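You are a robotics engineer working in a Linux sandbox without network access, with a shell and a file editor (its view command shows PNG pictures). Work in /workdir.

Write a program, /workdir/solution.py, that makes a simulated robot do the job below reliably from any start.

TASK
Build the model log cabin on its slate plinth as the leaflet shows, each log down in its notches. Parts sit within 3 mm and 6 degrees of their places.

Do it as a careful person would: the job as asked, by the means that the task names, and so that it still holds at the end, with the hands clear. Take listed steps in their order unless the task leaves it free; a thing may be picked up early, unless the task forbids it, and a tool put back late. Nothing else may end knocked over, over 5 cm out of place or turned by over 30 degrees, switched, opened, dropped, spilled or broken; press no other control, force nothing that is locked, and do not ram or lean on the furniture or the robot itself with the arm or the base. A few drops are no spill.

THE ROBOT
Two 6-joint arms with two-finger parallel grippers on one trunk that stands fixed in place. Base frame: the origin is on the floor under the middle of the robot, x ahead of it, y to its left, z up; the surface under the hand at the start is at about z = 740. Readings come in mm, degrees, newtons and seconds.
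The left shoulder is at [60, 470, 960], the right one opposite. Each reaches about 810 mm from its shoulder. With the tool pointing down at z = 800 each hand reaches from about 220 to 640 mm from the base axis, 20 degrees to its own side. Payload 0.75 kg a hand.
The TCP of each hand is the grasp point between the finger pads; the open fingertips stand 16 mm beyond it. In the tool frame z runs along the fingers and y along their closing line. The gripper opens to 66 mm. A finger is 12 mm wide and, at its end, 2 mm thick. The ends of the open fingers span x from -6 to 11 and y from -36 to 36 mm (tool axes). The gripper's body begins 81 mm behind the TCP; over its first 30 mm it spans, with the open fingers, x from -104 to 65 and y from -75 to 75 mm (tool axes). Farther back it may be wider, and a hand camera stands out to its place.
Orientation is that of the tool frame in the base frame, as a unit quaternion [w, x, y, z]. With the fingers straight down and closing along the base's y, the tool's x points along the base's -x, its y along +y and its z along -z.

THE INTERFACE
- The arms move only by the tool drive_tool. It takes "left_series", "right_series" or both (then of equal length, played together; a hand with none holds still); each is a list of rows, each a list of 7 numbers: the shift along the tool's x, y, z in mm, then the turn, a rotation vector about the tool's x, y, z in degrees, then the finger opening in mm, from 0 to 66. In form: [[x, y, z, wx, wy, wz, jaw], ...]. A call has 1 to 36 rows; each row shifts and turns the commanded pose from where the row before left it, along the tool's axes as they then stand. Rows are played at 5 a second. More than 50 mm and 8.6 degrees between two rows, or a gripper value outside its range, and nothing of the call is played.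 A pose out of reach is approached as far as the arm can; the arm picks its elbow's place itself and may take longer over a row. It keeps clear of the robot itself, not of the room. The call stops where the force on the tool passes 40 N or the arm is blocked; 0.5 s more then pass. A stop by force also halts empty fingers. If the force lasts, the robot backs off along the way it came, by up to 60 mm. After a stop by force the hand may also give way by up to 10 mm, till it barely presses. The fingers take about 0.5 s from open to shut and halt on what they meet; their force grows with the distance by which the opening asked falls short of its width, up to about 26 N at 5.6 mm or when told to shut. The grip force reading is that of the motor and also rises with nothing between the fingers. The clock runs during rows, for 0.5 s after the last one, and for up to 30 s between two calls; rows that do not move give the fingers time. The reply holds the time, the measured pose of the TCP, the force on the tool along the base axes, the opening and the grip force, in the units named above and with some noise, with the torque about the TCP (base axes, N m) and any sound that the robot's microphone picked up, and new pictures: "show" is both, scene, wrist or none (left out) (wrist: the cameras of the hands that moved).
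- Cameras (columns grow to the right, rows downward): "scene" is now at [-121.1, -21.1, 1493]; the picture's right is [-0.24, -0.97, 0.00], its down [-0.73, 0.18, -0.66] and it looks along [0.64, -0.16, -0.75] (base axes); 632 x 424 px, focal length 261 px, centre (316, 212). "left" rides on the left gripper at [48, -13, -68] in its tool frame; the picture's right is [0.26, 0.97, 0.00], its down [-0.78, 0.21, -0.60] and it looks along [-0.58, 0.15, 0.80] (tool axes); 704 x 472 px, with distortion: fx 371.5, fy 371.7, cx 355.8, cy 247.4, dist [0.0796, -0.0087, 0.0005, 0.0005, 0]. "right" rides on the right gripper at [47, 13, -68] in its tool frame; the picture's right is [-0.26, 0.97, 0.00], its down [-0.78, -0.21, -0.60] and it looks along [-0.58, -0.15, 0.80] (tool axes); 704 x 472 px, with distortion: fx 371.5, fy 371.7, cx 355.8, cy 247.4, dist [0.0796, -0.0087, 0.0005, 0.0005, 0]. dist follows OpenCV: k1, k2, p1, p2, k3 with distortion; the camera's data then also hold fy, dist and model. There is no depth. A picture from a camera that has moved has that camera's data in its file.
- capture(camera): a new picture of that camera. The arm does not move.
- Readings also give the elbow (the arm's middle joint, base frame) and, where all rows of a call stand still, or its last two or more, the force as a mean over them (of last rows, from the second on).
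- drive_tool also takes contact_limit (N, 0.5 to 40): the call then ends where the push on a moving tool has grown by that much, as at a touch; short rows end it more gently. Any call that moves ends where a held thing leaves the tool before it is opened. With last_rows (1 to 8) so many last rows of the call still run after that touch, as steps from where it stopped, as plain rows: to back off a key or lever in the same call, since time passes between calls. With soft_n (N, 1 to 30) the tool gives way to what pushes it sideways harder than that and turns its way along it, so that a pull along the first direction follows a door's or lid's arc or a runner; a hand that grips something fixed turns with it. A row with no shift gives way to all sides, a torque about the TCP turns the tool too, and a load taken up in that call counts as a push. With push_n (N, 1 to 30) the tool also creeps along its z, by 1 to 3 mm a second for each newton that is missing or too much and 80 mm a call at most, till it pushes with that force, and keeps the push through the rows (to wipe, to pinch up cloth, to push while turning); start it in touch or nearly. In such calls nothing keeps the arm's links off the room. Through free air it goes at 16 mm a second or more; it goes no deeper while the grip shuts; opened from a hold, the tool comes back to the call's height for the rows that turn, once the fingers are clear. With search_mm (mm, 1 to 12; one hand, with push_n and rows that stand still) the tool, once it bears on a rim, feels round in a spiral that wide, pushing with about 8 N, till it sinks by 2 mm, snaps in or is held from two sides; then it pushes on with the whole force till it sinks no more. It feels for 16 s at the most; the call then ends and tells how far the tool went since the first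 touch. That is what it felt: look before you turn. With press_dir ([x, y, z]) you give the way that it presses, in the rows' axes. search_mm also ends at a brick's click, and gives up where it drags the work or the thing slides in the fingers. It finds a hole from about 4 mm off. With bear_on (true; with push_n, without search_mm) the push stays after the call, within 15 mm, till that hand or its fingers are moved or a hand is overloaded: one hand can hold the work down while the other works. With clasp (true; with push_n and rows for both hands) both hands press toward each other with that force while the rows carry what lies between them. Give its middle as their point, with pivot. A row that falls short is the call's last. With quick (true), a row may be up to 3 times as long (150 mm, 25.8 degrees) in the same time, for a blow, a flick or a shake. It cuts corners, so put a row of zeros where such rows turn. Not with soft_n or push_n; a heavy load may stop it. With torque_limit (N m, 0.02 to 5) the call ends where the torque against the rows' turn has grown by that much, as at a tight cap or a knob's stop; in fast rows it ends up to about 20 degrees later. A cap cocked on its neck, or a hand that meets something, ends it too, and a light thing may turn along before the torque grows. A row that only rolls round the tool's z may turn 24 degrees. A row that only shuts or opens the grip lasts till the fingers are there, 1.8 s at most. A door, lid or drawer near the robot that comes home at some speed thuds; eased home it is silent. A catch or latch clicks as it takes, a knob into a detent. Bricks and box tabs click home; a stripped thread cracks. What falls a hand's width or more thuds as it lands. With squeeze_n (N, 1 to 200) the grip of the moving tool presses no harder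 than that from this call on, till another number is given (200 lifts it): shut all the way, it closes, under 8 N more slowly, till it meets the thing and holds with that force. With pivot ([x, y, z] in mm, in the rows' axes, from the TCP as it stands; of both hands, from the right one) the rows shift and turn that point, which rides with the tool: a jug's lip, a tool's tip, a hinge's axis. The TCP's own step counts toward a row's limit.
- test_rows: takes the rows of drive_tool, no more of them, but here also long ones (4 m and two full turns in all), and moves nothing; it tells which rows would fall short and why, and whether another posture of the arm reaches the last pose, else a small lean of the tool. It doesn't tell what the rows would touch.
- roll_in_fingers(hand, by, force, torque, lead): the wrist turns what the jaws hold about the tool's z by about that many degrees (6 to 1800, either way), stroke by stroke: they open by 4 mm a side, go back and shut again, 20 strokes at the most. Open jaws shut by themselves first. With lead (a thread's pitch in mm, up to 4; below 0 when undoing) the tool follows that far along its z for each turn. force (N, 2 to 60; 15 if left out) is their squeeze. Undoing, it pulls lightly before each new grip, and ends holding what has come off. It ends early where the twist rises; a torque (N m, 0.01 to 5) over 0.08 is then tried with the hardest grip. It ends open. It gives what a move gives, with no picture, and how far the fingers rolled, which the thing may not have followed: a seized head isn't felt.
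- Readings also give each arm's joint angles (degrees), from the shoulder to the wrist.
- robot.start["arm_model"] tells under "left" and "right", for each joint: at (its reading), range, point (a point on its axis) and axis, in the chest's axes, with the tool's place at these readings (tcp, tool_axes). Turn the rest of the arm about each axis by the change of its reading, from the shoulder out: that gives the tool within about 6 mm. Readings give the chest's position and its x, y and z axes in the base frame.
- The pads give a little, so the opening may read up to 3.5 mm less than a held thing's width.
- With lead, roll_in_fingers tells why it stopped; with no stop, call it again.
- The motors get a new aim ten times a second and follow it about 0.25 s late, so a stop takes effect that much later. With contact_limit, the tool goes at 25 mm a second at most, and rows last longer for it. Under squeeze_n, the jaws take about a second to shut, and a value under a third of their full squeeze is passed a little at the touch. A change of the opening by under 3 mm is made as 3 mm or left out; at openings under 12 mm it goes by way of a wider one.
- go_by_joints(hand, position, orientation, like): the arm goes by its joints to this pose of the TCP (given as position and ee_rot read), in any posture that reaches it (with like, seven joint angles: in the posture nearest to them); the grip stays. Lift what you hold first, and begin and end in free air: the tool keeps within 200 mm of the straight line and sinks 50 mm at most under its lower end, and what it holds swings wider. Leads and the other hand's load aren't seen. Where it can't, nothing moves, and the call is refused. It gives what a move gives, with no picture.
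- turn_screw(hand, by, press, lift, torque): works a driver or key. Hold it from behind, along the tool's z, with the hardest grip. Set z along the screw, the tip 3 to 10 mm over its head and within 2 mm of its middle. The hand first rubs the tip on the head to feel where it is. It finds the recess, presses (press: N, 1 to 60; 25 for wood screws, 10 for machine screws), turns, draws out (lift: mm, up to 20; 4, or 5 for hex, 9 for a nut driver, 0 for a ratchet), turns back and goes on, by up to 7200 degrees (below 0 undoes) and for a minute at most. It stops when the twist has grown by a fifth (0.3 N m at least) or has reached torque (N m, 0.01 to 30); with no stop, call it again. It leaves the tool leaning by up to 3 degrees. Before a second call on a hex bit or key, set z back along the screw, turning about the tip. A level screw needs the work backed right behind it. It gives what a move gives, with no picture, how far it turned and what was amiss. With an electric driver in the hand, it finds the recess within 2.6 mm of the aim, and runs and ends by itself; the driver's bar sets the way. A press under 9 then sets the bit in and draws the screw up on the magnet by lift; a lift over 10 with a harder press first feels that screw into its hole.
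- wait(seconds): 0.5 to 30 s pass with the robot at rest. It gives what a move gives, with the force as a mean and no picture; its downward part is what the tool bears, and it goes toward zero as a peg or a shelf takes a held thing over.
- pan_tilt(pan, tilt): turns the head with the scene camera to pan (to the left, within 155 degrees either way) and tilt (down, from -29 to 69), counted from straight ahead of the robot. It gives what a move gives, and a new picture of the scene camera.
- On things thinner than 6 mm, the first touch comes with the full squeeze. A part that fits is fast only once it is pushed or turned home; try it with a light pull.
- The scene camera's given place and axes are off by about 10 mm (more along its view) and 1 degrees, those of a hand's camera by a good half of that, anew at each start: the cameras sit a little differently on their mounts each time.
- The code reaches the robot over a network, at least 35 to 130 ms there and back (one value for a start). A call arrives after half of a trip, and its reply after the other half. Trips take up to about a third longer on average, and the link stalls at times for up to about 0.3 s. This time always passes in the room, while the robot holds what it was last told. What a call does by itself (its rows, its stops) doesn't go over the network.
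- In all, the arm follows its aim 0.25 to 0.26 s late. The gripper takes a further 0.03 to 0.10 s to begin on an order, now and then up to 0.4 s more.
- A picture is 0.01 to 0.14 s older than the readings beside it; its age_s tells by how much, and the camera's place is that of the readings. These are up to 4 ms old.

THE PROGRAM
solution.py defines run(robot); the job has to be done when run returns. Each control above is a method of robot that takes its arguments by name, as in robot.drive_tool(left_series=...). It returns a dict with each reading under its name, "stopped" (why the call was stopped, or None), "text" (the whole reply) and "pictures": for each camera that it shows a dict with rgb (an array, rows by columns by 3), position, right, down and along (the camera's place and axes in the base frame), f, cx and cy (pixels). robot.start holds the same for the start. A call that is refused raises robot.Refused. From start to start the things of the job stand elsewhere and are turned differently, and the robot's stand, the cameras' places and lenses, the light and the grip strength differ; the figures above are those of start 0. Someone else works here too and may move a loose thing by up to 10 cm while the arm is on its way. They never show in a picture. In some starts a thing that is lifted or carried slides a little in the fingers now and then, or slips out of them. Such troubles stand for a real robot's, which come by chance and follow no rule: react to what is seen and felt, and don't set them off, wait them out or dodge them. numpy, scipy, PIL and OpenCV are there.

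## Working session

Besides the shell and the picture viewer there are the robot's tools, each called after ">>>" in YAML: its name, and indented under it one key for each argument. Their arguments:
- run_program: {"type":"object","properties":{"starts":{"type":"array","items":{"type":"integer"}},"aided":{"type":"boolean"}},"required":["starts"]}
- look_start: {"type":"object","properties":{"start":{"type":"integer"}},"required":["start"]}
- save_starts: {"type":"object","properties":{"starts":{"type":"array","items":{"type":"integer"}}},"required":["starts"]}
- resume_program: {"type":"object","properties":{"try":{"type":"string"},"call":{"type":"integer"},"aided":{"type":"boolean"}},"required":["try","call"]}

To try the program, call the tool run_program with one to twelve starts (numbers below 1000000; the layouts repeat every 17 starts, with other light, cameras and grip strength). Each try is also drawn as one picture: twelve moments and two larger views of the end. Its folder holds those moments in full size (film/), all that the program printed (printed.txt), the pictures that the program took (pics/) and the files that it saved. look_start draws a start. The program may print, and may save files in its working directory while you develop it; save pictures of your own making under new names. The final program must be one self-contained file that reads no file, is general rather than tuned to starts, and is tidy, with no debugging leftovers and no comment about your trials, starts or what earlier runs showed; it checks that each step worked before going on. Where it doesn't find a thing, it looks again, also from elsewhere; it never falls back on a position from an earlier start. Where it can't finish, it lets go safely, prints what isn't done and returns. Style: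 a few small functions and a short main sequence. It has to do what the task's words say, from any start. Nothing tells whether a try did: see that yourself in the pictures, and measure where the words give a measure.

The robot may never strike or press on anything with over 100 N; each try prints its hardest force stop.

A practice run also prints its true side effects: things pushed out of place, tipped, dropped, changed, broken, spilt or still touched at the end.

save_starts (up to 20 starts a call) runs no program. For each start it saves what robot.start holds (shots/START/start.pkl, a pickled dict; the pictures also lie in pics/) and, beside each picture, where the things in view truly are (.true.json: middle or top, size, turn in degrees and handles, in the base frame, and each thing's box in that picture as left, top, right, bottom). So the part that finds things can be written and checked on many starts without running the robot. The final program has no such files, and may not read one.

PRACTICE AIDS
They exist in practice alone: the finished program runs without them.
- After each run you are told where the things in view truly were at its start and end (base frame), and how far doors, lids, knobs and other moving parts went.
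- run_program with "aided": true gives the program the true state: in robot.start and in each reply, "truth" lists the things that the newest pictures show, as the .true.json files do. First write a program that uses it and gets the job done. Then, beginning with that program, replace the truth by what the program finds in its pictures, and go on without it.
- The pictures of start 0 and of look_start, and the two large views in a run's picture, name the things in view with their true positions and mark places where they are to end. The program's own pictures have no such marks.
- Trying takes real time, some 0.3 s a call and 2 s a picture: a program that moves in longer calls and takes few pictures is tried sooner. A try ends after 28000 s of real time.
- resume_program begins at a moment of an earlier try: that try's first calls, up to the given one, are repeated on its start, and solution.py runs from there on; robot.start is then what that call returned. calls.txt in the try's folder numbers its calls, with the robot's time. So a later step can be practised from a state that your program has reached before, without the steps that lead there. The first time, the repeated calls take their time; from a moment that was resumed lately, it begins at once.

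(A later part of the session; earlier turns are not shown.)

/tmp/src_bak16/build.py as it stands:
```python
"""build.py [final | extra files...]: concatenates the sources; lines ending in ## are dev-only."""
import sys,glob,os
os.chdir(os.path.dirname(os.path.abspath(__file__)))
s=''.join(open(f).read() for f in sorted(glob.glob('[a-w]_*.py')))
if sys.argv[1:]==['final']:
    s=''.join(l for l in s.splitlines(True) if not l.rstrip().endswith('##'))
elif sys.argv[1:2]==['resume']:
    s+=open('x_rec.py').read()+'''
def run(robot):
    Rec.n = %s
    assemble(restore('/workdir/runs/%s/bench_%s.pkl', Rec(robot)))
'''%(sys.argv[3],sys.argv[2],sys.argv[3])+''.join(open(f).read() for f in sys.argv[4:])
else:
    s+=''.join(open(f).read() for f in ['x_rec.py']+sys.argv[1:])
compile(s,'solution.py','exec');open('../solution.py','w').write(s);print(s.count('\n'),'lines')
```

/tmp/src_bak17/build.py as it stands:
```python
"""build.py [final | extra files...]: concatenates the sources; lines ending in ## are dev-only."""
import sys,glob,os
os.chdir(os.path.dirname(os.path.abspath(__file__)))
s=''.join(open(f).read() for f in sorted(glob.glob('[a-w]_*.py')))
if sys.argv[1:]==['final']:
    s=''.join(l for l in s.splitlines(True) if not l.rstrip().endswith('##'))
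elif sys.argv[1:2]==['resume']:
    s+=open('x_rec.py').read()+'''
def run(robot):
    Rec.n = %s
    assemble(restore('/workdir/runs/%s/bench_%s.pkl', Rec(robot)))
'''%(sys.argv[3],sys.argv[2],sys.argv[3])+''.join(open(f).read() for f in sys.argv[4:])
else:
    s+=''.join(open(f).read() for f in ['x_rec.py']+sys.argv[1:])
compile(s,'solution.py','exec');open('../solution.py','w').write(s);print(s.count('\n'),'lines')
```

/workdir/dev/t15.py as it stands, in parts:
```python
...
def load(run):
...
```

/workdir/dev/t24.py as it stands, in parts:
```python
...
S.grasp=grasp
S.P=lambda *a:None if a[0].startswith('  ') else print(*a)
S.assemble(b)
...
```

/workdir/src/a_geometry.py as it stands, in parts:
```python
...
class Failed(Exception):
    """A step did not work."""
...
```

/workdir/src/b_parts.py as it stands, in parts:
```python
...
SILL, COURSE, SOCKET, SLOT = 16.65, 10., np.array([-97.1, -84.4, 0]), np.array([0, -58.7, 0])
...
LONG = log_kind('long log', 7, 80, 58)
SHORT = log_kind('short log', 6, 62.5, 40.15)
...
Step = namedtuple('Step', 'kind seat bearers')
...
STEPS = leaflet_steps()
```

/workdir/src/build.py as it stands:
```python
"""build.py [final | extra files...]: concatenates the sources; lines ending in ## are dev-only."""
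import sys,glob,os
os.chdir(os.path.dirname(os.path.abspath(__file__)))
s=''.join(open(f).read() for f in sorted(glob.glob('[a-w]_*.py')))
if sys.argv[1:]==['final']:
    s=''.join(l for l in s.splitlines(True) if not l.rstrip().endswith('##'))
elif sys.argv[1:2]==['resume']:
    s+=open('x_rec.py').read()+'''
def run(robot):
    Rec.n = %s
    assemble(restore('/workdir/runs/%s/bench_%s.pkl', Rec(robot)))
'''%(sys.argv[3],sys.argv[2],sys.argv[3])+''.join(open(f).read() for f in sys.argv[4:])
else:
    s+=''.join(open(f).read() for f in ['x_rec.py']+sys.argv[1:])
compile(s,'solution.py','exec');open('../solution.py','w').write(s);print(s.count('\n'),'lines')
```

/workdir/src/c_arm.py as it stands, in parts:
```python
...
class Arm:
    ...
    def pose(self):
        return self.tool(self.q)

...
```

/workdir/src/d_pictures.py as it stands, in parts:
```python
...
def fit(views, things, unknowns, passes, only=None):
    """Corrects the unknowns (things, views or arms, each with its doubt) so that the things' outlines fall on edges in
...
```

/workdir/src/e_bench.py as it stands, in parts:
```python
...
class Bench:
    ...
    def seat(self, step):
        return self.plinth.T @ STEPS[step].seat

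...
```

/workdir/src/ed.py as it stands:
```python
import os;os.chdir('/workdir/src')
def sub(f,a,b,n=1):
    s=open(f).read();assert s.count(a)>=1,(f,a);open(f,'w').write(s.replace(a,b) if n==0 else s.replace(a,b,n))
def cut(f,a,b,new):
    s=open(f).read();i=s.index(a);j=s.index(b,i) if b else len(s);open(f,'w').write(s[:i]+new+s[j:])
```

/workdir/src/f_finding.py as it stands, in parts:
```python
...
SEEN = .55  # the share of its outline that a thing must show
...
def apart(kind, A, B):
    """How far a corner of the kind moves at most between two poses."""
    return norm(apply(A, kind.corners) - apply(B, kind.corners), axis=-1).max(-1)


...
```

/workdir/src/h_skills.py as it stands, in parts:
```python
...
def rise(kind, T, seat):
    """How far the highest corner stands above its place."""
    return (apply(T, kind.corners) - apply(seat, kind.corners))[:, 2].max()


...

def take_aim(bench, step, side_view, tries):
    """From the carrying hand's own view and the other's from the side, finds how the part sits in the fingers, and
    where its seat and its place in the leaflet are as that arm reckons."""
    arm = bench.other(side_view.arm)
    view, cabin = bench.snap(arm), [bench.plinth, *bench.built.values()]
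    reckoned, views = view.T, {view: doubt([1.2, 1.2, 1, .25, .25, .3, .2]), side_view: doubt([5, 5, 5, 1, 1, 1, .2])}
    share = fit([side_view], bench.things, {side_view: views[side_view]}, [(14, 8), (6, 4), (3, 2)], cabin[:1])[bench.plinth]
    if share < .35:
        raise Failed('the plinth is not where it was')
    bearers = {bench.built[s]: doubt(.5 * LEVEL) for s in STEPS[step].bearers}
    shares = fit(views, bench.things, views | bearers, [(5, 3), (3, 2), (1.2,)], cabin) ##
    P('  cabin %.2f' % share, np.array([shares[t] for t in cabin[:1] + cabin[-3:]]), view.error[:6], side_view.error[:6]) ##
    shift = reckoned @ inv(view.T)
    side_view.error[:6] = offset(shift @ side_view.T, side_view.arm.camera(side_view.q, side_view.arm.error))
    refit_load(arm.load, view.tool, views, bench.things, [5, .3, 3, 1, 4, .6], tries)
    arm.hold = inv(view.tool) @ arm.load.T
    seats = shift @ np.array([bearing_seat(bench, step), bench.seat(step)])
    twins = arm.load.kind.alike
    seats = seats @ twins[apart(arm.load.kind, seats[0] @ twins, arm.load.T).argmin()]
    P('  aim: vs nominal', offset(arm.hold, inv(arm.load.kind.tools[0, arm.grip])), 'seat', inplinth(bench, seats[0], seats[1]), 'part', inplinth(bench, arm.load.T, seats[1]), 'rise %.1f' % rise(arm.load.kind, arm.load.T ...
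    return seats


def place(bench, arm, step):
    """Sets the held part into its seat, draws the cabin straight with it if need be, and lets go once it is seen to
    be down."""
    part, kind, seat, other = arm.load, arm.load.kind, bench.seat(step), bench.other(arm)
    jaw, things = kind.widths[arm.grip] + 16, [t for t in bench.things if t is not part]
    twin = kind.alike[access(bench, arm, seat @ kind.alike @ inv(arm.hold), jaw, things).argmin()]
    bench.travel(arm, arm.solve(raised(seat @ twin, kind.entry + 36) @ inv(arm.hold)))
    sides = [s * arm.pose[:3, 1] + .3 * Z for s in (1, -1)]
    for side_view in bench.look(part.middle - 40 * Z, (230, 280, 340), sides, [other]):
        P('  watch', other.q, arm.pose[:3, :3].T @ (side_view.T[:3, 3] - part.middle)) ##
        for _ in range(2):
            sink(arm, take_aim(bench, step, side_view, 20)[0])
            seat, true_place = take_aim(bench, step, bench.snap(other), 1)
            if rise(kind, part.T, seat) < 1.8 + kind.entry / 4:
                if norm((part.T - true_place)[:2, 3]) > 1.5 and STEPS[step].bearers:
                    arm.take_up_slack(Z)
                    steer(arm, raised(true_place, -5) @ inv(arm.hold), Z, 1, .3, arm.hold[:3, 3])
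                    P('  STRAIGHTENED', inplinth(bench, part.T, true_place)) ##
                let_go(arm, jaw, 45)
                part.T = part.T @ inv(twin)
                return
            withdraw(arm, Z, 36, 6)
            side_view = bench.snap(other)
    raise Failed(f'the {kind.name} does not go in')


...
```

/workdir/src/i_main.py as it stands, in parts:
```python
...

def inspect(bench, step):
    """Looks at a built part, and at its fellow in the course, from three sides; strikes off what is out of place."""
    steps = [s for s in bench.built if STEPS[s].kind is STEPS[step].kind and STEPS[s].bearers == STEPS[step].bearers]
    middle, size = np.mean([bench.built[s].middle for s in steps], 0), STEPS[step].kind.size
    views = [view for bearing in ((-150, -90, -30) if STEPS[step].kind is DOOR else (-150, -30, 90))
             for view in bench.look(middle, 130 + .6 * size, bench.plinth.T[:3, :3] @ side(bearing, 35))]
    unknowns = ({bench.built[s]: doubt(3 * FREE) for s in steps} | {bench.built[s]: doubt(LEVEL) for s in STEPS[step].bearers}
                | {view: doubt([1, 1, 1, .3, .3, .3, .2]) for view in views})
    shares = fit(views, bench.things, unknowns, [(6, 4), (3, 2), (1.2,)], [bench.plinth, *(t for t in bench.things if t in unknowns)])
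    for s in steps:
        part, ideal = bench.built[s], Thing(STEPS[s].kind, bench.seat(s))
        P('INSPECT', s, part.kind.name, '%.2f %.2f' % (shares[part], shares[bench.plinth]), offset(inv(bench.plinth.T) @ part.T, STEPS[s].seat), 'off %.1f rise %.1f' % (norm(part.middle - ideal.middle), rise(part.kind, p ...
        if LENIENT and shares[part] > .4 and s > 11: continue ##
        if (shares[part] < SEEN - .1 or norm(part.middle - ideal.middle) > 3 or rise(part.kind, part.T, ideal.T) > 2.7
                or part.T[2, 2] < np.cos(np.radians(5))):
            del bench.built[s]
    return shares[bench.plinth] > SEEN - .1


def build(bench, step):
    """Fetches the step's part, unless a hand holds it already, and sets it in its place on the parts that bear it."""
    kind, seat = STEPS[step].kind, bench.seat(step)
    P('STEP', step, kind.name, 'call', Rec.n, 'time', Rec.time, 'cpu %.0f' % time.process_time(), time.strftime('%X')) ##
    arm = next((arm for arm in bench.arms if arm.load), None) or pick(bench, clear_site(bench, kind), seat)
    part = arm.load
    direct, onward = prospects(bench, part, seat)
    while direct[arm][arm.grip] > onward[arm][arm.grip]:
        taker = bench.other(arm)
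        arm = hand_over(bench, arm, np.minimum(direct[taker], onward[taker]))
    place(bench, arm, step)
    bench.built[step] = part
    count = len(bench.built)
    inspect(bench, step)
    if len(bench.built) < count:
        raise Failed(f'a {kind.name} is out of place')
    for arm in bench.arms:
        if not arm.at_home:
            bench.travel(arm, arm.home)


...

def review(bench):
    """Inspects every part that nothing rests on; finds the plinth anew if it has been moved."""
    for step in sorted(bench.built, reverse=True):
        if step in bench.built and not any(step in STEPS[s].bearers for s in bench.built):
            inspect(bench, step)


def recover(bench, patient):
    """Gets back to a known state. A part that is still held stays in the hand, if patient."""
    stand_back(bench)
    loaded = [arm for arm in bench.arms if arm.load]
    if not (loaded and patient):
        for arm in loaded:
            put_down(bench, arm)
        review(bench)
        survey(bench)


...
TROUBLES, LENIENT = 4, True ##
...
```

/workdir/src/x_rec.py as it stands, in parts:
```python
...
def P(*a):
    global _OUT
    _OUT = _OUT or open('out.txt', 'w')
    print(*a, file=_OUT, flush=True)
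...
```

```bash
cd /workdir/src; cat > /tmp/e2.py <<'E'
import sys;sys.path.insert(0,'/workdir/src')
from ed import *
sub('h_skills.py','''    shares = fit(views, bench.things, views | bearers, [(5, 3), (3, 2), (1.2,)], cabin) ##
    P('  cabin %.2f' % share, np.array([shares[t] for t in cabin[:1] + cabin[-3:]]), view.error[:6], side_view.error[:6]) ##
''','''    fit(views, bench.things, views | bearers, [(5, 3), (3, 2), (1.2,)], cabin)
    P('  cabin %.2f' % share, view.error[:6], side_view.error[:6]) ##
''')
sub('h_skills.py','def take_aim(bench, step, side_view, tries):','def take_aim(bench, step, twin, side_view, tries):')
sub('h_skills.py','''bench.seat(step)])
    twins = arm.load.kind.alike
    seats = seats @ twins[apart(arm.load.kind, seats[0] @ twins, arm.load.T).argmin()]
''','''bench.seat(step)]) @ twin
''')
sub('h_skills.py','take_aim(bench, step, side_view, 20)','take_aim(bench, step, twin, side_view, 20)')
sub('h_skills.py','take_aim(bench, step, bench.snap','take_aim(bench, step, twin, bench.snap')
cut('i_main.py','        if LENIENT','def build','''        if LENIENT and shares[part] > .4 and part.kind not in (LONG, SHORT): continue ##
        limit = 2.8 if fresh and s == step else 7
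        if shares[part] < SEEN - .15 or norm(part.middle - ideal.middle) > limit or rise(part.kind, part.T, ideal.T) > 2.8:
            del bench.built[s]


''')
sub('i_main.py','def inspect(bench, step):','def inspect(bench, step, fresh=False):')
sub('i_main.py','''    for s in steps:
        part, ideal''','''    if shares[bench.plinth] < .35:
        raise Failed('the plinth is not where it was')
    for s in steps:
        part, ideal''')
sub('i_main.py','''    inspect(bench, step)
    if len(bench.built) < count''','''    inspect(bench, step, True)
    if len(bench.built) < count''')
cut('i_main.py','def review','def recover','''def review(bench):
    """Inspects every part that nothing rests on."""
    for step in set(bench.built).difference(*(STEPS[s].bearers for s in bench.built)):
        if step in bench.built:
            inspect(bench, step)


''')
E
python /tmp/e2.py; cat > x_low.py <<'E'

def low_steps(courses):
    steps, eaves = [], SILL + courses * COURSE + .7
    steps = STEPS[:2 * courses]; n = len(steps); down = pose((courses - 6) * COURSE * Z)
    return steps + [Step(s.kind, down @ s.seat, [b - 12 + n - (b > 12) for b in s.bearers]) for s in STEPS[13:18]]
START = int(os.getcwd().split('start')[-1]) if 'start' in os.getcwd() else 0
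STEPS[:] = low_steps(2) + [STEPS[18]] if START % 2 == 0 else [STEPS[12], STEPS[18]]
TROUBLES = 2
E
export OMP_NUM_THREADS=1 OPENBLAS_NUM_THREADS=1; python build.py; cd ../dev; sed -i "s/S.P=lambda \*a:None if a\[0\].startswith('  ') else/S.P=lambda *a:None if a[0].startswith('  ') and 'watch' not in a[0] else/" t24.py; time python t24.py 2>&1 | cut -c1-200
```

```text
1533 lines
STEP 11 long log call 0 time 0 cpu 1 11:52:09
plan left long log [508.57 174.01 758.65] cost 12.1 grip 45 jaw 36 [-30.87  59.44  60.34  -0.39  61.92  59.27] [ 0. -0. -1.]
pass cost 15.0 grip 6 [ -40.6    59.3    98.96 -145.27   84.31  129.56] [ 38.67  56.97  58.97  72.82  64.4  -69.76] [390.38  41.03 878.48]
  watch [ -81.72   61.93   58.14   74.8    45.12 -102.17] [-111.22  195.94  -26.54]
INSPECT 10 long log 0.70 0.70 [ 0. -0. -0.  0. -0. -0.] off 0.0 rise 0.0 call 68
INSPECT 11 long log 0.70 0.70 [ 0.04 -0.05 -2.49 -0.23 -0.21 -0.06] off 2.5 rise -2.2 call 68
STEP 12 door call 69 time 0 cpu 5 11:52:13
plan right door [379.39 -12.91 749.3 ] cost 5.3 grip 18 jaw 49 [ 48.33  47.17  82.38  37.34  30.69 107.85] [-0.01  0.5  -0.87]
  watch [-49.52  47.89  63.66 -37.85  44.11  62.25] [  46.2  -243.82  -86.17]
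INSPECT 12 door 0.70 0.70 [ 0.09 -0.09 -2.77 -0.45 -0.08 -0.04] off 2.8 rise -2.7 call 124
STEP 13 gable call 125 time 0 cpu 6 11:52:14
plan right gable [ 279.48 -586.11  749.3 ] cost 1.1 grip 5 jaw 35 [-32.63  20.75 133.19  -0.27  23.49  58.63] [ 0.  0. -1.]
  watch [-47.84  66.04  43.56 -65.53  40.54  53.21] [ 37.24 219.75 -17.11]
INSPECT 13 gable 0.70 0.70 [ 0.03 -0.06 -2.59 -0.27 -0.11 -0.  ] off 2.6 rise -2.3 call 172
STEP 14 gable call 173 time 0 cpu 7 11:52:15
plan right gable [ 331.53 -587.83  749.3 ] cost 1.8 grip 1 jaw 35 [-43.18  37.51 110.88  26.86  53.14  27.77] [ 0.02  0.5  -0.87]
  watch [-43.62  51.36  53.09 -36.37  53.18  62.66] [  35.26 -199.98  -65.08]
INSPECT 13 gable 0.70 0.70 [ 0.03 -0.06 -2.59 -0.27 -0.11 -0.  ] off 2.6 rise -2.3 call 221
INSPECT 14 gable 0.70 0.70 [ 0.05 -0.05 -2.58 -0.33 -0.17 -0.09] off 2.6 rise -2.2 call 221
STEP 15 long log call 222 time 0 cpu 8 11:52:16
plan left long log [482.8   44.34 758.65] cost 14.5 grip 89 jaw 36 [-50.36  70.75  42.42  29.6   53.44 -68.24] [ 0.5   0.02 -0.87]
pass cost 14.0 grip 34 [ -30.78   66.08   74.79 -103.02   80.44    8.1 ] [49.47 48.35 67.04 42.48 40.3  81.56] [412.7   42.18 851.73]
  watch [ -39.11   59.54   37.63  -57.27   54.07 -135.97] [-181.28 -172.12  -46.25]
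INSPECT 15 long log 0.70 0.70 [ 0.04 -0.05 -2.56 -0.45 -0.09 -0.09] off 2.6 rise -2.4 call 290
STEP 16 roof call 291 time 0 cpu 10 11:52:18
plan right roof [ 465.32 -586.27  749.3 ] cost 1.0 grip 4 jaw 27 [-17.8   36.5   93.12  -0.5   47.78 -16.26] [-0. -0. -1.]
  watch [ -78.35   63.58   41.74   61.45   47.61 -141.35] [  49.31 -206.61  -47.6 ]
INSPECT 16 roof 0.70 0.70 [ 0.03 -0.06 -2.45 -0.27 -0.15 -0.  ] off 2.5 rise -1.9 call 340
STEP 17 chimney call 341 time 0 cpu 11 11:52:19
plan right chimney [444.56  -7.84 749.3 ] cost 1.1 grip 10 jaw 42 [ 48.29  59.48  53.83   9.11  51.82 -38.11] [ 0.04  0.26 -0.97]
  watch [-47.4   60.07  42.27 -58.5   44.39  43.94] [ 31.41 219.75 -26.28]
INSPECT 17 chimney 0.70 0.70 [-0.04  0.05 -5.7  -0.34 -0.15 -0.  ] off 5.7 rise -5.6 call 396
STEP 18 flagpole call 397 time 0 cpu 12 11:52:20
plan right flagpole [524.06  -8.58 749.3 ] cost 1.7 grip 5 jaw 24 [46.03 57.82 55.81 -4.36 33.91  5.97] [ 0.37  0.33 -0.87]
  watch [-35.43  56.15  60.75 -64.73  73.69  50.52] [-36.78 211.29 -37.29]
INSPECT 18 flagpole 0.70 0.70 [ 0.11 -0.07 -2.35 -0.01  0.03  0.02] off 2.4 rise -2.4 call 455
plan right chimney [300.    0.  749.3] cost 0.9 grip 12 jaw 42 [ 64.41  53.99  63.29  -0.86  60.2  -26.08] [ 0.  0. -1.]
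[[   0.99    0.11   -0.    286.3 ]
 [  -0.11    0.99    0.   -479.52]
 [   0.      0.      1.    736.21]
 [   0.      0.      0.      1.  ]]
real	0m14.658s
user	0m13.676s
sys	0m0.733s
```

```bash
cd /workdir/src; python build.py x_low.py
```

```text
1541 lines
```

>>> run_program:
  starts: [2,4,1,5]
  aided: true

```text
start 2: the program ran to its end; ended at 1024 s after 772 calls; force stops 0; side effects: none; picture: runs/018_start2/film.png
truly, at the start (base frame, mm): cabin plinth middle [451.0, -311.0, 757.0], turned 174.0 degrees; short log middle [328.0, -549.0, 759.0], turned -93.0 degrees; long log middle [321.0, 83.0, 759.0], turned -97.0 degrees; short log middle [379.0, -551.0, 759.0], turned -93.0 degrees; long log middle [372.0, 77.0, 759.0], turned -97.0 degrees; short log middle [431.0, -554.0, 759.0], turned -93.0 degrees; long log middle [424.0, 71.0, 759.0], turned -97.0 degrees; short log middle [483.0, -556.0, 759.0], turned -93.0 degrees; long log middle [476.0, 65.0, 759.0], turned -97.0 degrees; short log middle [535.0, -559.0, 759.0], turned -93.0 degrees; long log middle [527.0, 59.0, 759.0], turned -97.0 degrees; short log middle [587.0, -562.0, 759.0], turned -93.0 degrees; long log middle [579.0, 53.0, 759.0], turned -97.0 degrees; gable middle [320.0, -702.0, 772.0], turned -93.0 degrees; gable middle [372.0, -705.0, 772.0], turned -93.0 degrees; long log middle [436.0, -53.0, 759.0], turned -7.0 degrees
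truly, at the end (base frame, mm): cabin plinth middle [451.0, -311.0, 757.0], turned 174.0 degrees; short log middle [328.0, -549.0, 759.0], turned -93.0 degrees; long log middle [454.0, -283.0, 777.0], turned 174.0 degrees; short log middle [393.0, -317.0, 767.0], turned 84.0 degrees; short log middle [508.0, -329.0, 767.0], turned 84.0 degrees; long log middle [424.0, 71.0, 759.0], turned -97.0 degrees; short log middle [483.0, -556.0, 759.0], turned -93.0 degrees; long log middle [476.0, 65.0, 759.0], turned -97.0 degrees; short log middle [535.0, -559.0, 759.0], turned -93.0 degrees; long log middle [527.0, 59.0, 759.0], turned -97.0 degrees; short log middle [587.0, -562.0, 759.0], turned -93.0 degrees; long log middle [579.0, 53.0, 759.0], turned -97.0 degrees; gable middle [508.0, -330.0, 800.0], turned 84.0 degrees; long log middle [446.0, -363.0, 777.0], turned -6.0 degrees; toy door middle [400.0, -103.0, 778.0], turned -7.0 degrees; cabin roof middle [449.0, -324.0, 818.0], turned 174.0 degrees

start 4: the program ran to its end; ended at 1053 s after 683 calls; force stops 0; side effects: lc chimney is still touched; picture: runs/018_start4/film.png
truly, at the start (base frame, mm): cabin plinth middle [431.0, -220.0, 757.0], turned -89.0 degrees; short log middle [280.0, -438.0, 759.0], turned -90.0 degrees; long log middle [270.0, 191.0, 759.0], turned -92.0 degrees; short log middle [332.0, -438.0, 759.0], turned -90.0 degrees; long log middle [322.0, 189.0, 759.0], turned -92.0 degrees; short log middle [384.0, -438.0, 759.0], turned -90.0 degrees; long log middle [374.0, 187.0, 759.0], turned -92.0 degrees; short log middle [436.0, -438.0, 759.0], turned -90.0 degrees; long log middle [426.0, 185.0, 759.0], turned -92.0 degrees; short log middle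 [488.0, -438.0, 759.0], turned -90.0 degrees; long log middle [478.0, 183.0, 759.0], turned -92.0 degrees; short log middle [540.0, -438.0, 759.0], turned -90.0 degrees; long log middle [565.0, 228.0, 758.0], turned -71.0 degrees; gable middle [280.0, -592.0, 772.0], turned -90.0 degrees; gable middle [332.0, -592.0, 772.0], turned -90.0 degrees; long log middle [395.0, 64.0, 759.0], turned -2.0 degrees
truly, at the end (base frame, mm): cabin plinth middle [431.0, -220.0, 757.0], turned -89.0 degrees; short log middle [281.0, -438.0, 759.0], turned -90.0 degrees; short log middle [333.0, -438.0, 759.0], turned -90.0 degrees; short log middle [445.0, -277.0, 767.0], turned -179.0 degrees; long log middle [374.0, 187.0, 759.0], turned -92.0 degrees; short log middle [441.0, -162.0, 767.0], turned -179.0 degrees; long log middle [426.0, 185.0, 759.0], turned -92.0 degrees; short log middle [489.0, -438.0, 759.0], turned -90.0 degrees; long log middle [478.0, 183.0, 759.0], turned -92.0 degrees; short log middle [541.0, -438.0, 759.0], turned -90.0 degrees; long log middle [565.0, 228.0, 758.0], turned -71.0 degrees; toy door middle [363.0, 11.0, 778.0], turned -2.0 degrees; cabin roof middle [443.0, -219.0, 818.0], turned -88.0 degrees; toy chimney middle [335.0, -322.0, 951.0], turned -2.0 degrees; toy flagpole middle [508.0, 9.0, 815.0], turned -92.0 degrees; short log board middle [411.0, -515.0, 744.0], turned -90.0 degrees

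start 1: the program ran to its end; ended at 675 s after 351 calls; force stops 0; side effects: none; picture: runs/018_start1/film.png
truly, at the start (base frame, mm): cabin plinth middle [416.0, -189.0, 757.0], turned -5.0 degrees; short log middle [270.0, -458.0, 759.0], turned -88.0 degrees; long log middle [261.0, 145.0, 759.0], turned -85.0 degrees; short log middle [322.0, -456.0, 759.0], turned -88.0 degrees; long log middle [313.0, 149.0, 759.0], turned -85.0 degrees; short log middle [374.0, -455.0, 759.0], turned -88.0 degrees; long log middle [365.0, 154.0, 759.0], turned -85.0 degrees; short log middle [426.0, -453.0, 759.0], turned -88.0 degrees; long log middle [417.0, 159.0, 759.0], turned -85.0 degrees; short log middle [478.0, -451.0, 759.0], turned -88.0 degrees; long log middle [468.0, 164.0, 759.0], turned -85.0 degrees; short log middle [530.0, -449.0, 759.0], turned -88.0 degrees; long log middle [520.0, 168.0, 759.0], turned -85.0 degrees; gable middle [276.0, -612.0, 772.0], turned -88.0 degrees; gable middle [327.0, -610.0, 772.0], turned -88.0 degrees; long log middle [402.0, 35.0, 759.0], turned 5.0 degrees
truly, at the end (base frame, mm): cabin plinth middle [416.0, -189.0, 757.0], turned -5.0 degrees; short log middle [270.0, -458.0, 759.0], turned -88.0 degrees; long log middle [261.0, 145.0, 759.0], turned -85.0 degrees; short log middle [322.0, -456.0, 759.0], turned -88.0 degrees; long log middle [313.0, 149.0, 759.0], turned -85.0 degrees; short log middle [374.0, -455.0, 759.0], turned -88.0 degrees; long log middle [364.0, 154.0, 759.0], turned -85.0 degrees; short log middle [426.0, -453.0, 759.0], turned -88.0 degrees; long log middle [416.0, 158.0, 759.0], turned -85.0 degrees; short log middle [478.0, -451.0, 759.0], turned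 -88.0 degrees; long log middle [468.0, 163.0, 759.0], turned -85.0 degrees; short log middle [530.0, -449.0, 759.0], turned -88.0 degrees; long log middle [520.0, 168.0, 759.0], turned -85.0 degrees; gable middle [276.0, -612.0, 772.0], turned -88.0 degrees; gable middle [327.0, -610.0, 772.0], turned -88.0 degrees; long log middle [401.0, 35.0, 759.0], turned 5.0 degrees

start 5: the program ran to its end; ended at 350 s after 222 calls; force stops 0; side effects: none; picture: runs/018_start5/film.png
truly, at the start (base frame, mm): cabin plinth middle [395.0, -306.0, 757.0], turned 96.0 degrees; short log middle [225.0, -564.0, 759.0], turned -88.0 degrees; long log middle [223.0, 66.0, 759.0], turned -89.0 degrees; short log middle [277.0, -562.0, 759.0], turned -88.0 degrees; long log middle [275.0, 67.0, 759.0], turned -89.0 degrees; short log middle [329.0, -560.0, 759.0], turned -88.0 degrees; long log middle [327.0, 68.0, 759.0], turned -89.0 degrees; short log middle [381.0, -558.0, 759.0], turned -88.0 degrees; long log middle [379.0, 69.0, 759.0], turned -89.0 degrees; short log middle [433.0, -556.0, 759.0], turned -88.0 degrees; long log middle [431.0, 70.0, 759.0], turned -89.0 degrees; short log middle [485.0, -554.0, 759.0], turned -88.0 degrees; long log middle [483.0, 71.0, 759.0], turned -89.0 degrees; gable middle [231.0, -718.0, 772.0], turned -88.0 degrees; gable middle [283.0, -716.0, 772.0], turned -88.0 degrees; long log middle [320.0, -72.0, 759.0], turned 1.0 degrees
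truly, at the end (base frame, mm): cabin plinth middle [395.0, -306.0, 757.0], turned 96.0 degrees; short log middle [225.0, -564.0, 759.0], turned -88.0 degrees; long log middle [223.0, 66.0, 759.0], turned -89.0 degrees; short log middle [277.0, -562.0, 759.0], turned -88.0 degrees; long log middle [275.0, 67.0, 759.0], turned -89.0 degrees; short log middle [329.0, -560.0, 759.0], turned -88.0 degrees; long log middle [327.0, 68.0, 759.0], turned -89.0 degrees; short log middle [381.0, -558.0, 759.0], turned -88.0 degrees; long log middle [379.0, 69.0, 759.0], turned -89.0 degrees; short log middle [433.0, -556.0, 759.0], turned -88.0 degrees; long log middle [431.0, 70.0, 759.0], turned -89.0 degrees; short log middle [485.0, -554.0, 759.0], turned -88.0 degrees; long log middle [483.0, 71.0, 759.0], turned -89.0 degrees; gable middle [231.0, -718.0, 772.0], turned -88.0 degrees; gable middle [283.0, -716.0, 772.0], turned -88.0 degrees; long log middle [320.0, -72.0, 759.0], turned 1.0 degrees
```

```bash
cd /workdir/runs; for s in 5 1; do echo == $s; grep -v "creep\|explain\|slack\|sink\|sides\|survey" 018_start$s/out.txt | cut -c1-200; done
```

```text
== 5
bearings [('right', 19), ('right', 22), ('right', 15), ('right', 13), ('left', 6), ('left', 12), ('left', 3), ('left', 6)]
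STEP 0 door call 63 time 135.5 cpu 41 11:56:14
plan right door [ 322.03 -110.72  749.3 ] cost 0.9 grip 12 jaw 49 [ 52.79  43.32  82.82   1.91  54.85 -39.89] [ 0. -0. -1.]
  seen 0.72 [-0.16  0.08  0.   -0.    0.   -0.43] call 66
  gap 32.8 33.4
  watch [-50.98  62.84  56.26 -77.15  34.33  66.47] [ 48.96 271.94 -24.9 ]
  cabin 0.74 [-0.47 -0.17  0.17  0.04  0.02  0.05] [-1.62  0.27  1.24  0.15 -0.28  0.19]
  hold 0.66 0.66 [ 0.11  0.25 -0.64 -0.34 -0.42 -0.03] call 94
  aim: vs nominal [ 0.11  0.25 -1.06 -0.34 -0.51 -0.03] seat [0. 0. 0. 0. 0. 0.] part [ 0.08  3.18 46.65 -0.15 -0.35  0.38] rise 46.8
  SUNK 1.9 caught 0 [-0.07 -0.06  0.   -0.17  0.2   0.09]
  cabin 0.72 [-0.73 -0.12  0.52  0.02 -0.06  0.17] [-2.09  0.19  1.55  0.18 -0.25  0.3 ]
  hold 0.65 0.65 [-0.22  0.04  0.54 -0.14  0.08  0.21] call 117
  aim: vs nominal [-0.11  0.28 -0.52 -0.48 -0.43  0.19] seat [0. 0. 0. 0. 0. 0.] part [ 0.15 -0.23  1.75 -0.21 -0.26 -0.19] rise 1.8
INSPECT 0 door 0.74 0.81 [ 0.52 -0.66  0.95  0.07 -0.13 -0.1 ] off 1.3 rise 1.0 call 134
STEP 1 flagpole call 135 time 252.6 cpu 43 11:57:51
plan right flagpole [ 467.27 -105.22  749.3 ] cost 1.1 grip 21 jaw 24 [40.35 46.84 64.54  3.75 54.63 -8.22] [ 0.18  0.19 -0.97]
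  seen 0.75 [-0.07 -0.08  0.   -0.    0.   -0.01] call 138
  gap 5.8 8.2
  watch [-51.75  67.87  34.39 -56.12  39.55  40.  ] [ -8.57 332.65 -37.54]
  cabin 0.78 [ 0.03  0.05 -0.03 -0.   -0.02  0.04] [-0.52 -0.85  0.53  0.01 -0.25  0.03]
  hold 0.59 0.59 [ 0.59 -0.02 -0.13 -0.1  -0.52  0.01] call 169
  aim: vs nominal [-1.17 -0.02  0.06 -0.1  -0.79  0.01] seat [0. 0. 0. 0. 0. 0.] part [ 0.93  1.48 51.02 -0.07 -0.41  0.23] rise 51.0
  SUNK 1.6 caught 0 [-1.12 -0.82  0.   -0.2   0.19 -0.13]
  cabin 0.78 [ 0.06  0.21  0.03  0.01 -0.01  0.04] [-0.22 -1.02  0.87 -0.14 -0.26  0.09]
  hold 0.66 0.66 [ 1.41  0.05  0.02 -0.06  0.96  0.01] call 199
  aim: vs nominal [ 0.24  0.03  0.08 -0.15  0.17  0.01] seat [0. 0. 0. 0. 0. 0.] part [ 0.72  0.12  1.27  0.75 -0.08  0.14] rise 1.3
INSPECT 1 flagpole 0.75 0.80 [ 0.48  0.06  1.11 -0.2   0.15  0.07] off 1.3 rise 1.1 call 214
== 1
bearings [('right', 6), ('right', 18), ('right', 14), ('right', 15), ('left', 50), ('left', 53), ('left', 38), ('left', 41)]
STEP 0 door call 189 time 483.5 cpu 116 12:01:57
plan right door [379.19 -24.63 749.3 ] cost 1.0 grip 15 jaw 49 [ 52.97  56.69  58.1    6.12  58.86 -49.93] [-0.02  0.17 -0.98]
  seen 0.75 [ 0.18 -0.79  0.   -0.    0.    0.19] call 193
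  gap 33.4 33.4
  watch [ -79.86   74.87   31.98   57.56   50.72 -146.24] [-22.76 214.61 -40.67]
  cabin 0.80 [-0.15  0.12  0.55 -0.08  0.01 -0.02] [ 0.36  0.12  0.78 -0.1   0.01  0.19]
  hold 0.64 0.64 [ 0.52 -0.38 -0.32  0.4   0.69 -0.11] call 221
  aim: vs nominal [-1.41 -0.38 -3.48  0.4   0.09 -0.12] seat [0. 0. 0. 0. 0. 0.] part [ 1.51 -3.91 43.98 -1.02  0.04 -0.07] rise 44.0
  SUNK 1.3 caught 3 [0.42 0.09 0.   0.43 0.06 0.09]
  cabin 0.79 [ 0.02 -0.03  0.59 -0.13  0.02  0.05] [ 0.43  0.06  0.88 -0.1  -0.    0.21]
  hold 0.72 0.72 [ 0.63 -0.18 -0.29  0.32  0.76  0.25] call 251
  aim: vs nominal [-0.78 -0.56 -3.78  0.71  0.85  0.13] seat [0. 0. 0. 0. 0. 0.] part [-0.12 -0.94  1.45 -1.23 -0.35 -0.33] rise 1.6
INSPECT 0 door 0.79 0.80 [ 0.31 -0.71  1.34  0.5   0.19 -0.47] off 1.7 rise 1.4 call 269
STEP 1 flagpole call 270 time 585.6 cpu 118 12:03:45
plan right flagpole [523.5   -6.01 749.3 ] cost 2.5 grip 5 jaw 24 [46.68 63.4  45.33 -5.97 42.19  4.54] [ 0.38  0.33 -0.87]
  seen 0.69 [-2.   -2.04  0.    0.   -0.    0.08] call 273
  gap 6.5 8.2
  watch [-55.16  46.79  54.86 -35.08  49.81  76.44] [-54.32 245.49 -80.3 ]
  cabin 0.81 [-0.27 -0.44  0.05  0.1   0.06  0.1 ] [-0.79 -0.51  1.03  0.09 -0.19  0.07]
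  hold 0.71 0.71 [-1.24 -0.07  0.76  0.04 -0.78 -0.04] call 299
  aim: vs nominal [-0.69 -0.07  0.5   0.04 -0.71 -0.04] seat [0. 0. 0. 0. 0. 0.] part [ 3.85 -4.42 57.95  0.15 -0.69 -0.02] rise 58.0
  SUNK 1.5 caught 0 [-0.74 -1.01  0.   -0.05  0.12 -0.21]
  cabin 0.80 [-0.31 -0.2  -0.02  0.    0.07 -0.03] [-1.37 -1.5   1.81  0.29 -0.34  0.07]
  hold 0.74 0.74 [ 0.91 -0.04 -0.09 -0.19  0.65  0.02] call 330
  aim: vs nominal [ 0.21 -0.12  0.41 -0.14 -0.06 -0.02] seat [0. 0. 0. 0. 0. 0.] part [-0.2   0.79  1.04  0.14  0.54  0.16] rise 1.1
INSPECT 1 flagpole 0.75 0.79 [-0.08  0.28  0.96 -0.59  0.52  0.07] off 1.5 rise 1.0 call 344
```

```bash
cd /workdir/runs; for s in 2; do echo == $s; grep -v "creep\|explain\|slack\|sink\|sides\|survey\|gap\|watch\|cabin" 018_start$s/out.txt | sed 's/  */ /g' | cut -c1-200; done
```

```text
== 2
bearings [('right', 9), ('right', 14), ('right', 10), ('right', 9), ('left', 40), ('left', 30), ('left', 39)]
STEP 0 short log call 63 time 145.6 cpu 47 11:56:21
plan right short log [ 379.99 -542.88 758.65] cost 1.1 grip 5 jaw 36 [-15.47 31.87 115.4 1.23 30.84 78.46] [ 0. 0. -1.]
 seen 0.82 [-0.18 0.29 0. -0. 0. 0.12] call 66
 hold 0.68 0.68 [-0.5 -0.04 0.54 -0.08 0.07 0.17] call 91
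 aim: vs nominal [-0.79 -0.04 -0.4 -0.08 -0.1 0.17] seat [0. 0. 0. 0. 0. 0.] part [-0.29 0.48 39.68 0.03 -0.29 -0.31] rise 39.8
 SUNK 0.2 caught 0 [-1.08 -0.8 0. 0.23 0.56 -0.01]
 hold 0.59 0.59 [ 0.07 -0.01 -0.53 0.28 -0.21 0.02] call 112
 aim: vs nominal [-0.72 -0.04 -0.93 0.2 -0.31 0.18] seat [0. 0. 0. 0. 0. 0.] part [-0.94 -0.93 0.41 -0.1 0.81 0.19] rise 0.7
INSPECT 0 short log 0.74 0.78 [-0.9 -1.07 -0.09 -0.09 -0.05 -0.03] off 1.4 rise 0.0 call 128
STEP 1 short log call 129 time 255.7 cpu 54 11:58:02
plan right short log [ 432.16 -545.72 758.65] cost 1.1 grip 4 jaw 36 [-13.82 37.83 103.47 1.19 36.81 80.1 ] [ 0. -0. -1.]
 seen 0.82 [-0.37 0.96 0. -0. 0. 0.09] call 132
 hold 0.62 0.62 [-1.24 -0.09 0.51 -0.37 -0.41 0.3 ] call 157
 aim: vs nominal [-1.07 -0.09 -0.48 -0.37 -0.31 0.3 ] seat [0. 0. 0. 0. 0. 0.] part [ 0.17 1.14 40.08 -0.35 -0.41 -0.57] rise 40.5
 SUNK 0.2 caught 0 [ 0.68 0.32 0. -0.12 -0.57 -0.07]
 hold 0.62 0.62 [ 0.09 -0.05 -0.26 0.23 -0.19 0.02] call 177
 aim: vs nominal [-0.98 -0.14 -0.74 -0.14 -0.5 0.31] seat [0. 0. 0. 0. 0. 0.] part [ 0.63 0.47 -0.04 -0.19 -0.32 0.17] rise 0.2
INSPECT 0 short log 0.74 0.78 [-0.7 -1.11 0.01 -0.11 -0.14 -0.04] off 1.3 rise 0.1 call 195
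INSPECT 1 short log 0.75 0.78 [ 0.46 0.13 0.13 -0.04 0.01 0.03] off 0.5 rise 0.2 call 195
STEP 2 long log call 196 time 339.1 cpu 59 11:59:29
plan right long log [436.68 -44.27 758.65] cost 1.7 grip 5 jaw 36 [47.66 66.79 45.3 0.95 66.03 55.43] [-0. -0. -1.]
 seen 0.81 [-1.11 -0.04 0. 0. 0. 0.16] call 199
 hold 0.70 0.70 [-0.9 -0.03 0.35 -0.06 -0.14 0.01] call 226
 aim: vs nominal [-1.34 -0.03 0.48 -0.06 -0.13 0.01] seat [ 0.01 -0.1 0. 0. -0. -0.38] part [-3.61 0.53 42.76 -0.18 0.58 -0.05] rise 43.6
 SUNK -0.2 caught 0 [-0.54 0.27 0. 0. -0. 0.04]
 hold 0.73 0.73 [ 0.08 -0.01 -0.24 0.06 0.1 0.27] call 244
 aim: vs nominal [-1.26 -0.04 0.25 0. -0.03 0.28] seat [ 0.02 -0.23 0. 0. -0. -0.34] part [-0.26 -0.19 -0.07 0.1 -0.15 -0.67] rise 0.2
INSPECT 2 long log 0.77 0.79 [-0.73 -0.34 0.05 0.31 0.06 -0.59] off 0.8 rise 0.2 call 261
STEP 3 long log call 262 time 422.3 cpu 66 12:01:00
plan right long log [320.96 92.19 758.65] cost 2.2 grip 2 jaw 36 [ 63.22 67.57 44.77 7.13 51.82 -22.03] [ 0.03 0.26 -0.97]
 seen 0.81 [ 0.47 -0.61 -0. 0. -0. 0.06] call 265
 hold 0.76 0.76 [-1.34 0.04 -0.35 0.15 -0.29 0.11] call 290
 aim: vs nominal [ 0.7 0.04 -0.58 0.15 0.46 0.11] seat [ 0.02 -0.22 -0. 0. 0. -0.15] part [-1.81 0.91 41.61 -0.33 0.85 0.07] rise 42.9
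 SUNK -0.1 caught 0 [-1.78 -1.11 0. 0.07 0.59 0.01]
 hold 0.73 0.73 [-0.01 -0.02 -0.01 0.02 0.33 -0.15] call 310
 aim: vs nominal [ 0.69 0.03 -0.59 0.17 0.79 -0.04] seat [-0.29 -0.19 -0. -0. 0. -0.11] part [-1.52 -1.4 0.29 0.01 0.2 -0.03] rise 0.6
 STRAIGHTENED [-0.14 0.83 4.98 0.33 0.11 -0.32]
INSPECT 2 long log 0.78 0.81 [-0.97 -0.58 0.26 0.16 0.18 -0.37] off 1.2 rise 0.5 call 335
INSPECT 3 long log 0.78 0.81 [-0.35 -0.2 0.15 0.22 0.04 -0.24] off 0.4 rise 0.2 call 335
STEP 4 gable call 336 time 508.2 cpu 72 12:02:48
plan right gable [ 319.92 -694.26 749.3 ] cost 0.9 grip 4 jaw 35 [-43.2 32.83 110.42 1.31 34.92 50.63] [-0. -0. -1.]
 seen 0.78 [-0.97 -1.46 -2.46 -1.04 1.35 0.48] call 339
 hold 0.66 0.66 [ 1.47 0.16 -2.98 -0.51 0.45 0.32] call 364
 aim: vs nominal [ 1.64 0.16 -2.27 -0.51 0.61 0.32] seat [-0.05 -0.34 -0. 0. -0. 0.3 ] part [ 4.92 2.25 40.33 0.62 -0.81 -0.74] rise 41.2
 SUNK 0.0 caught 0 [-0.17 -0.34 0. -0.35 -0.08 0.04]
 hold 0.69 0.69 [-0.24 0.09 -0.2 -0.02 0.37 0.12] call 383
 aim: vs nominal [ 1.4 0.25 -2.47 -0.53 0.98 0.44] seat [ 0.03 -0.58 -0. 0. -0. 0.2 ] part [-0.18 -0.92 0.34 0.04 -0.13 0.29] rise 0.4
INSPECT 4 gable 0.77 0.80 [-0.62 -0.93 0.56 0.09 0.2 0.24] off 1.2 rise 0.7 call 400
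STEP 5 gable call 401 time 589.3 cpu 74 12:04:09
plan right gable [ 372.12 -696.83 749.3 ] cost 1.7 grip 1 jaw 35 [-48.95 50.82 82.58 22.87 68.67 33.26] [ 0.02 0.5 -0.87]
 seen 0.75 [-0.31 -0.37 0. -0. 0. -0.01] call 404
 hold 0.72 0.72 [ 0.05 -0.03 0.39 -0.1 0.05 0.17] call 429
 aim: vs nominal [ 0.75 -0.03 0.77 -0.1 -0.25 0.17] seat [-0.04 -0.09 -0. 0. 0. 0. ] part [ 2.59 2.68 35.42 0.17 -0.33 -0.48] rise 35.7
 SUNK 0.1 caught 0 [-0.13 0.12 0. 0.44 0.45 -0.15]
 hold 0.72 0.72 [ 0.06 0.06 -0.21 -0.18 -0.22 0.15] call 447
 aim: vs nominal [ 0.81 0.04 0.56 -0.27 -0.47 0.32] seat [-0.02 -0.08 -0. -0. 0. 0.05] part [-0.43 -0.12 0.18 0.2 0.54 0.06] rise 0.5
INSPECT 4 gable 0.79 0.79 [-0.24 -0.86 0.32 -0.01 0.05 0.44] off 0.9 rise 0.3 call 464
INSPECT 5 gable 0.78 0.79 [-0.45 -0.01 0.43 -0. 0.03 0.02] off 0.6 rise 0.4 call 464
STEP 6 long log call 465 time 667.5 cpu 76 12:05:27
plan right long log [372.98 86.32 758.65] cost 3.8 grip 0 jaw 36 [ 56.08 63.93 56.1 24.14 33.13 -42.4 ] [ 0.06 0.5 -0.87]
 seen 0.77 [ 0.09 0.12 0. 0. -0. -0.18] call 468
 hold 0.56 0.56 [ 0.33 0.07 -0.33 0.06 -0.13 0.26] call 493
 aim: vs nominal [ 0.73 0.07 -0.26 0.05 0.15 0.26] seat [ 0. -0.02 -0. -0. 0. -0.01] part [ 1.77 2.23 36.68 -0.44 0.03 -0.36] rise 36.8
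 SUNK 0.3 caught 1 [ 0.1 0.61 0. 0.47 -0.03 0.21]
 hold 0.66 0.66 [-0.08 0.02 -0.02 -0.11 0.01 -0.02] call 513
 aim: vs nominal [ 0.65 0.09 -0.28 -0.06 0.16 0.24] seat [-0.14 -0.01 -0. 0. 0. -0.16] part [-0.04 0.93 0.53 0.46 0.15 -0.17] rise 0.8
INSPECT 6 long log 0.75 0.80 [-0.44 0.92 0.32 0.42 0.03 -0.3 ] off 1.1 rise 0.4 call 529
STEP 7 roof call 531 time 749.7 cpu 80 12:07:03
plan right roof [ 505.79 -697.09 749.3 ] cost 1.6 grip 4 jaw 27 [-28.25 50.91 66.67 1.19 60.55 -24.3 ] [ 0. 0. -1.]
 seen 0.75 [-0.08 0.43 -0. 0. 0. 0.15] call 534
 hold 0.65 0.65 [ 0.06 -0.06 0.14 -0.11 0.13 0.43] call 564
 aim: vs nominal [ 0.34 -0.06 0.69 -0.11 0.41 0.43] seat [-0.18 -0.01 0. -0. -0. -0.07] part [-0.72 2.02 37.06 0. 0.16 -0.74] rise 37.3
 SUNK 1.4 caught 1 [ 0.89 0.29 0. 0.08 0.25 -0.11]
 hold 0.67 0.67 [-0.26 0.07 -0.69 0.13 -0.36 0.12] call 584
 aim: vs nominal [ 0.08 0.02 -0.01 0.02 0.05 0.55] seat [-0.18 -0.01 -0. 0. -0. -0.07] part [ 0.92 0.46 2.1 -0.07 -0.1 -0.06] rise 2.3
INSPECT 7 roof 0.77 0.83 [ 0.15 0.58 1.98 -0.02 0.03 -0.05] off 2.1 rise 2.1 call 602
STEP 8 chimney call 603 time 833.5 cpu 82 12:08:37
plan right chimney [ 443.67 -116.3 749.3 ] cost 1.0 grip 13 jaw 42 [ 42.3 53. 65.2 0.96 59.9 -119.48] [-0. -0. -1.]
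 seen 0.70 [-0.61 0.07 -0. 0. -0. -0.03] call 606
 hold 0.73 0.73 [ 0.39 0.32 -0.25 -0.41 0.26 0.39] call 634
 aim: vs nominal [ 0.43 0.32 -0.05 -0.41 -0.18 0.4 ] seat [ 0.07 0.52 1.95 -0.02 0.03 0.02] part [ 1.57 0.36 44.67 -0.57 -0.09 0.22] rise 42.9
 SUNK 1.0 caught 7 [ 0.14 0.43 0. -0.16 -0.11 -0.09]
 hold 0.72 0.72 [ 0.35 0.07 -0.04 -0.14 0.53 0.17] call 665
 aim: vs nominal [ 0.78 0.39 -0.09 -0.55 0.35 0.57] seat [ 0.13 0.54 1.95 -0.02 0.03 0.11] part [ 0.27 1.05 3.06 -0.22 -0.66 -0.01] rise 1.3
INSPECT 8 chimney 0.77 0.82 [-0.22 0.99 3.15 0.08 -0.12 0.1 ] off 3.3 rise 3.2 call 683
STEP 9 flagpole call 684 time 927.6 cpu 84 12:10:33
plan right flagpole [ 545.74 -106.97 749.3 ] cost 1.4 grip 3 jaw 24 [36.35 58.6 50.3 -0.14 54.23 4.91] [ 0.22 0.14 -0.97]
 seen 0.68 [-0.96 -0.57 -0. -0. -0. -0.95] call 687
 hold 0.73 0.73 [-0.39 0.04 -0.9 0.15 0.02 -0.01] call 716
 aim: vs nominal [ 0.34 0.04 -0.86 0.15 0.11 -0.01] seat [0. 0. 0. 0. 0. 0.] part [ 0.8 3.56 45.96 0.25 -0.47 -0.49] rise 46.0
 SUNK 2.0 caught 0 [ 1.25 0.39 0. 0.42 -0.05 0.08]
 hold 0.68 0.68 [-0.56 -0.01 1.43 -0.17 -0.26 0.01] call 747
 aim: vs nominal [-0.22 0.02 0.56 -0.01 -0.15 0. ] seat [0. 0. 0. 0. 0. 0.] part [ 0.38 0.02 1.47 0.08 0.1 -0.11] rise 1.5
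INSPECT 9 flagpole 0.74 0.82 [ 0.35 -0. 1.16 -0.12 0.05 -0.26] off 1.2 rise 1.2 call 765
```

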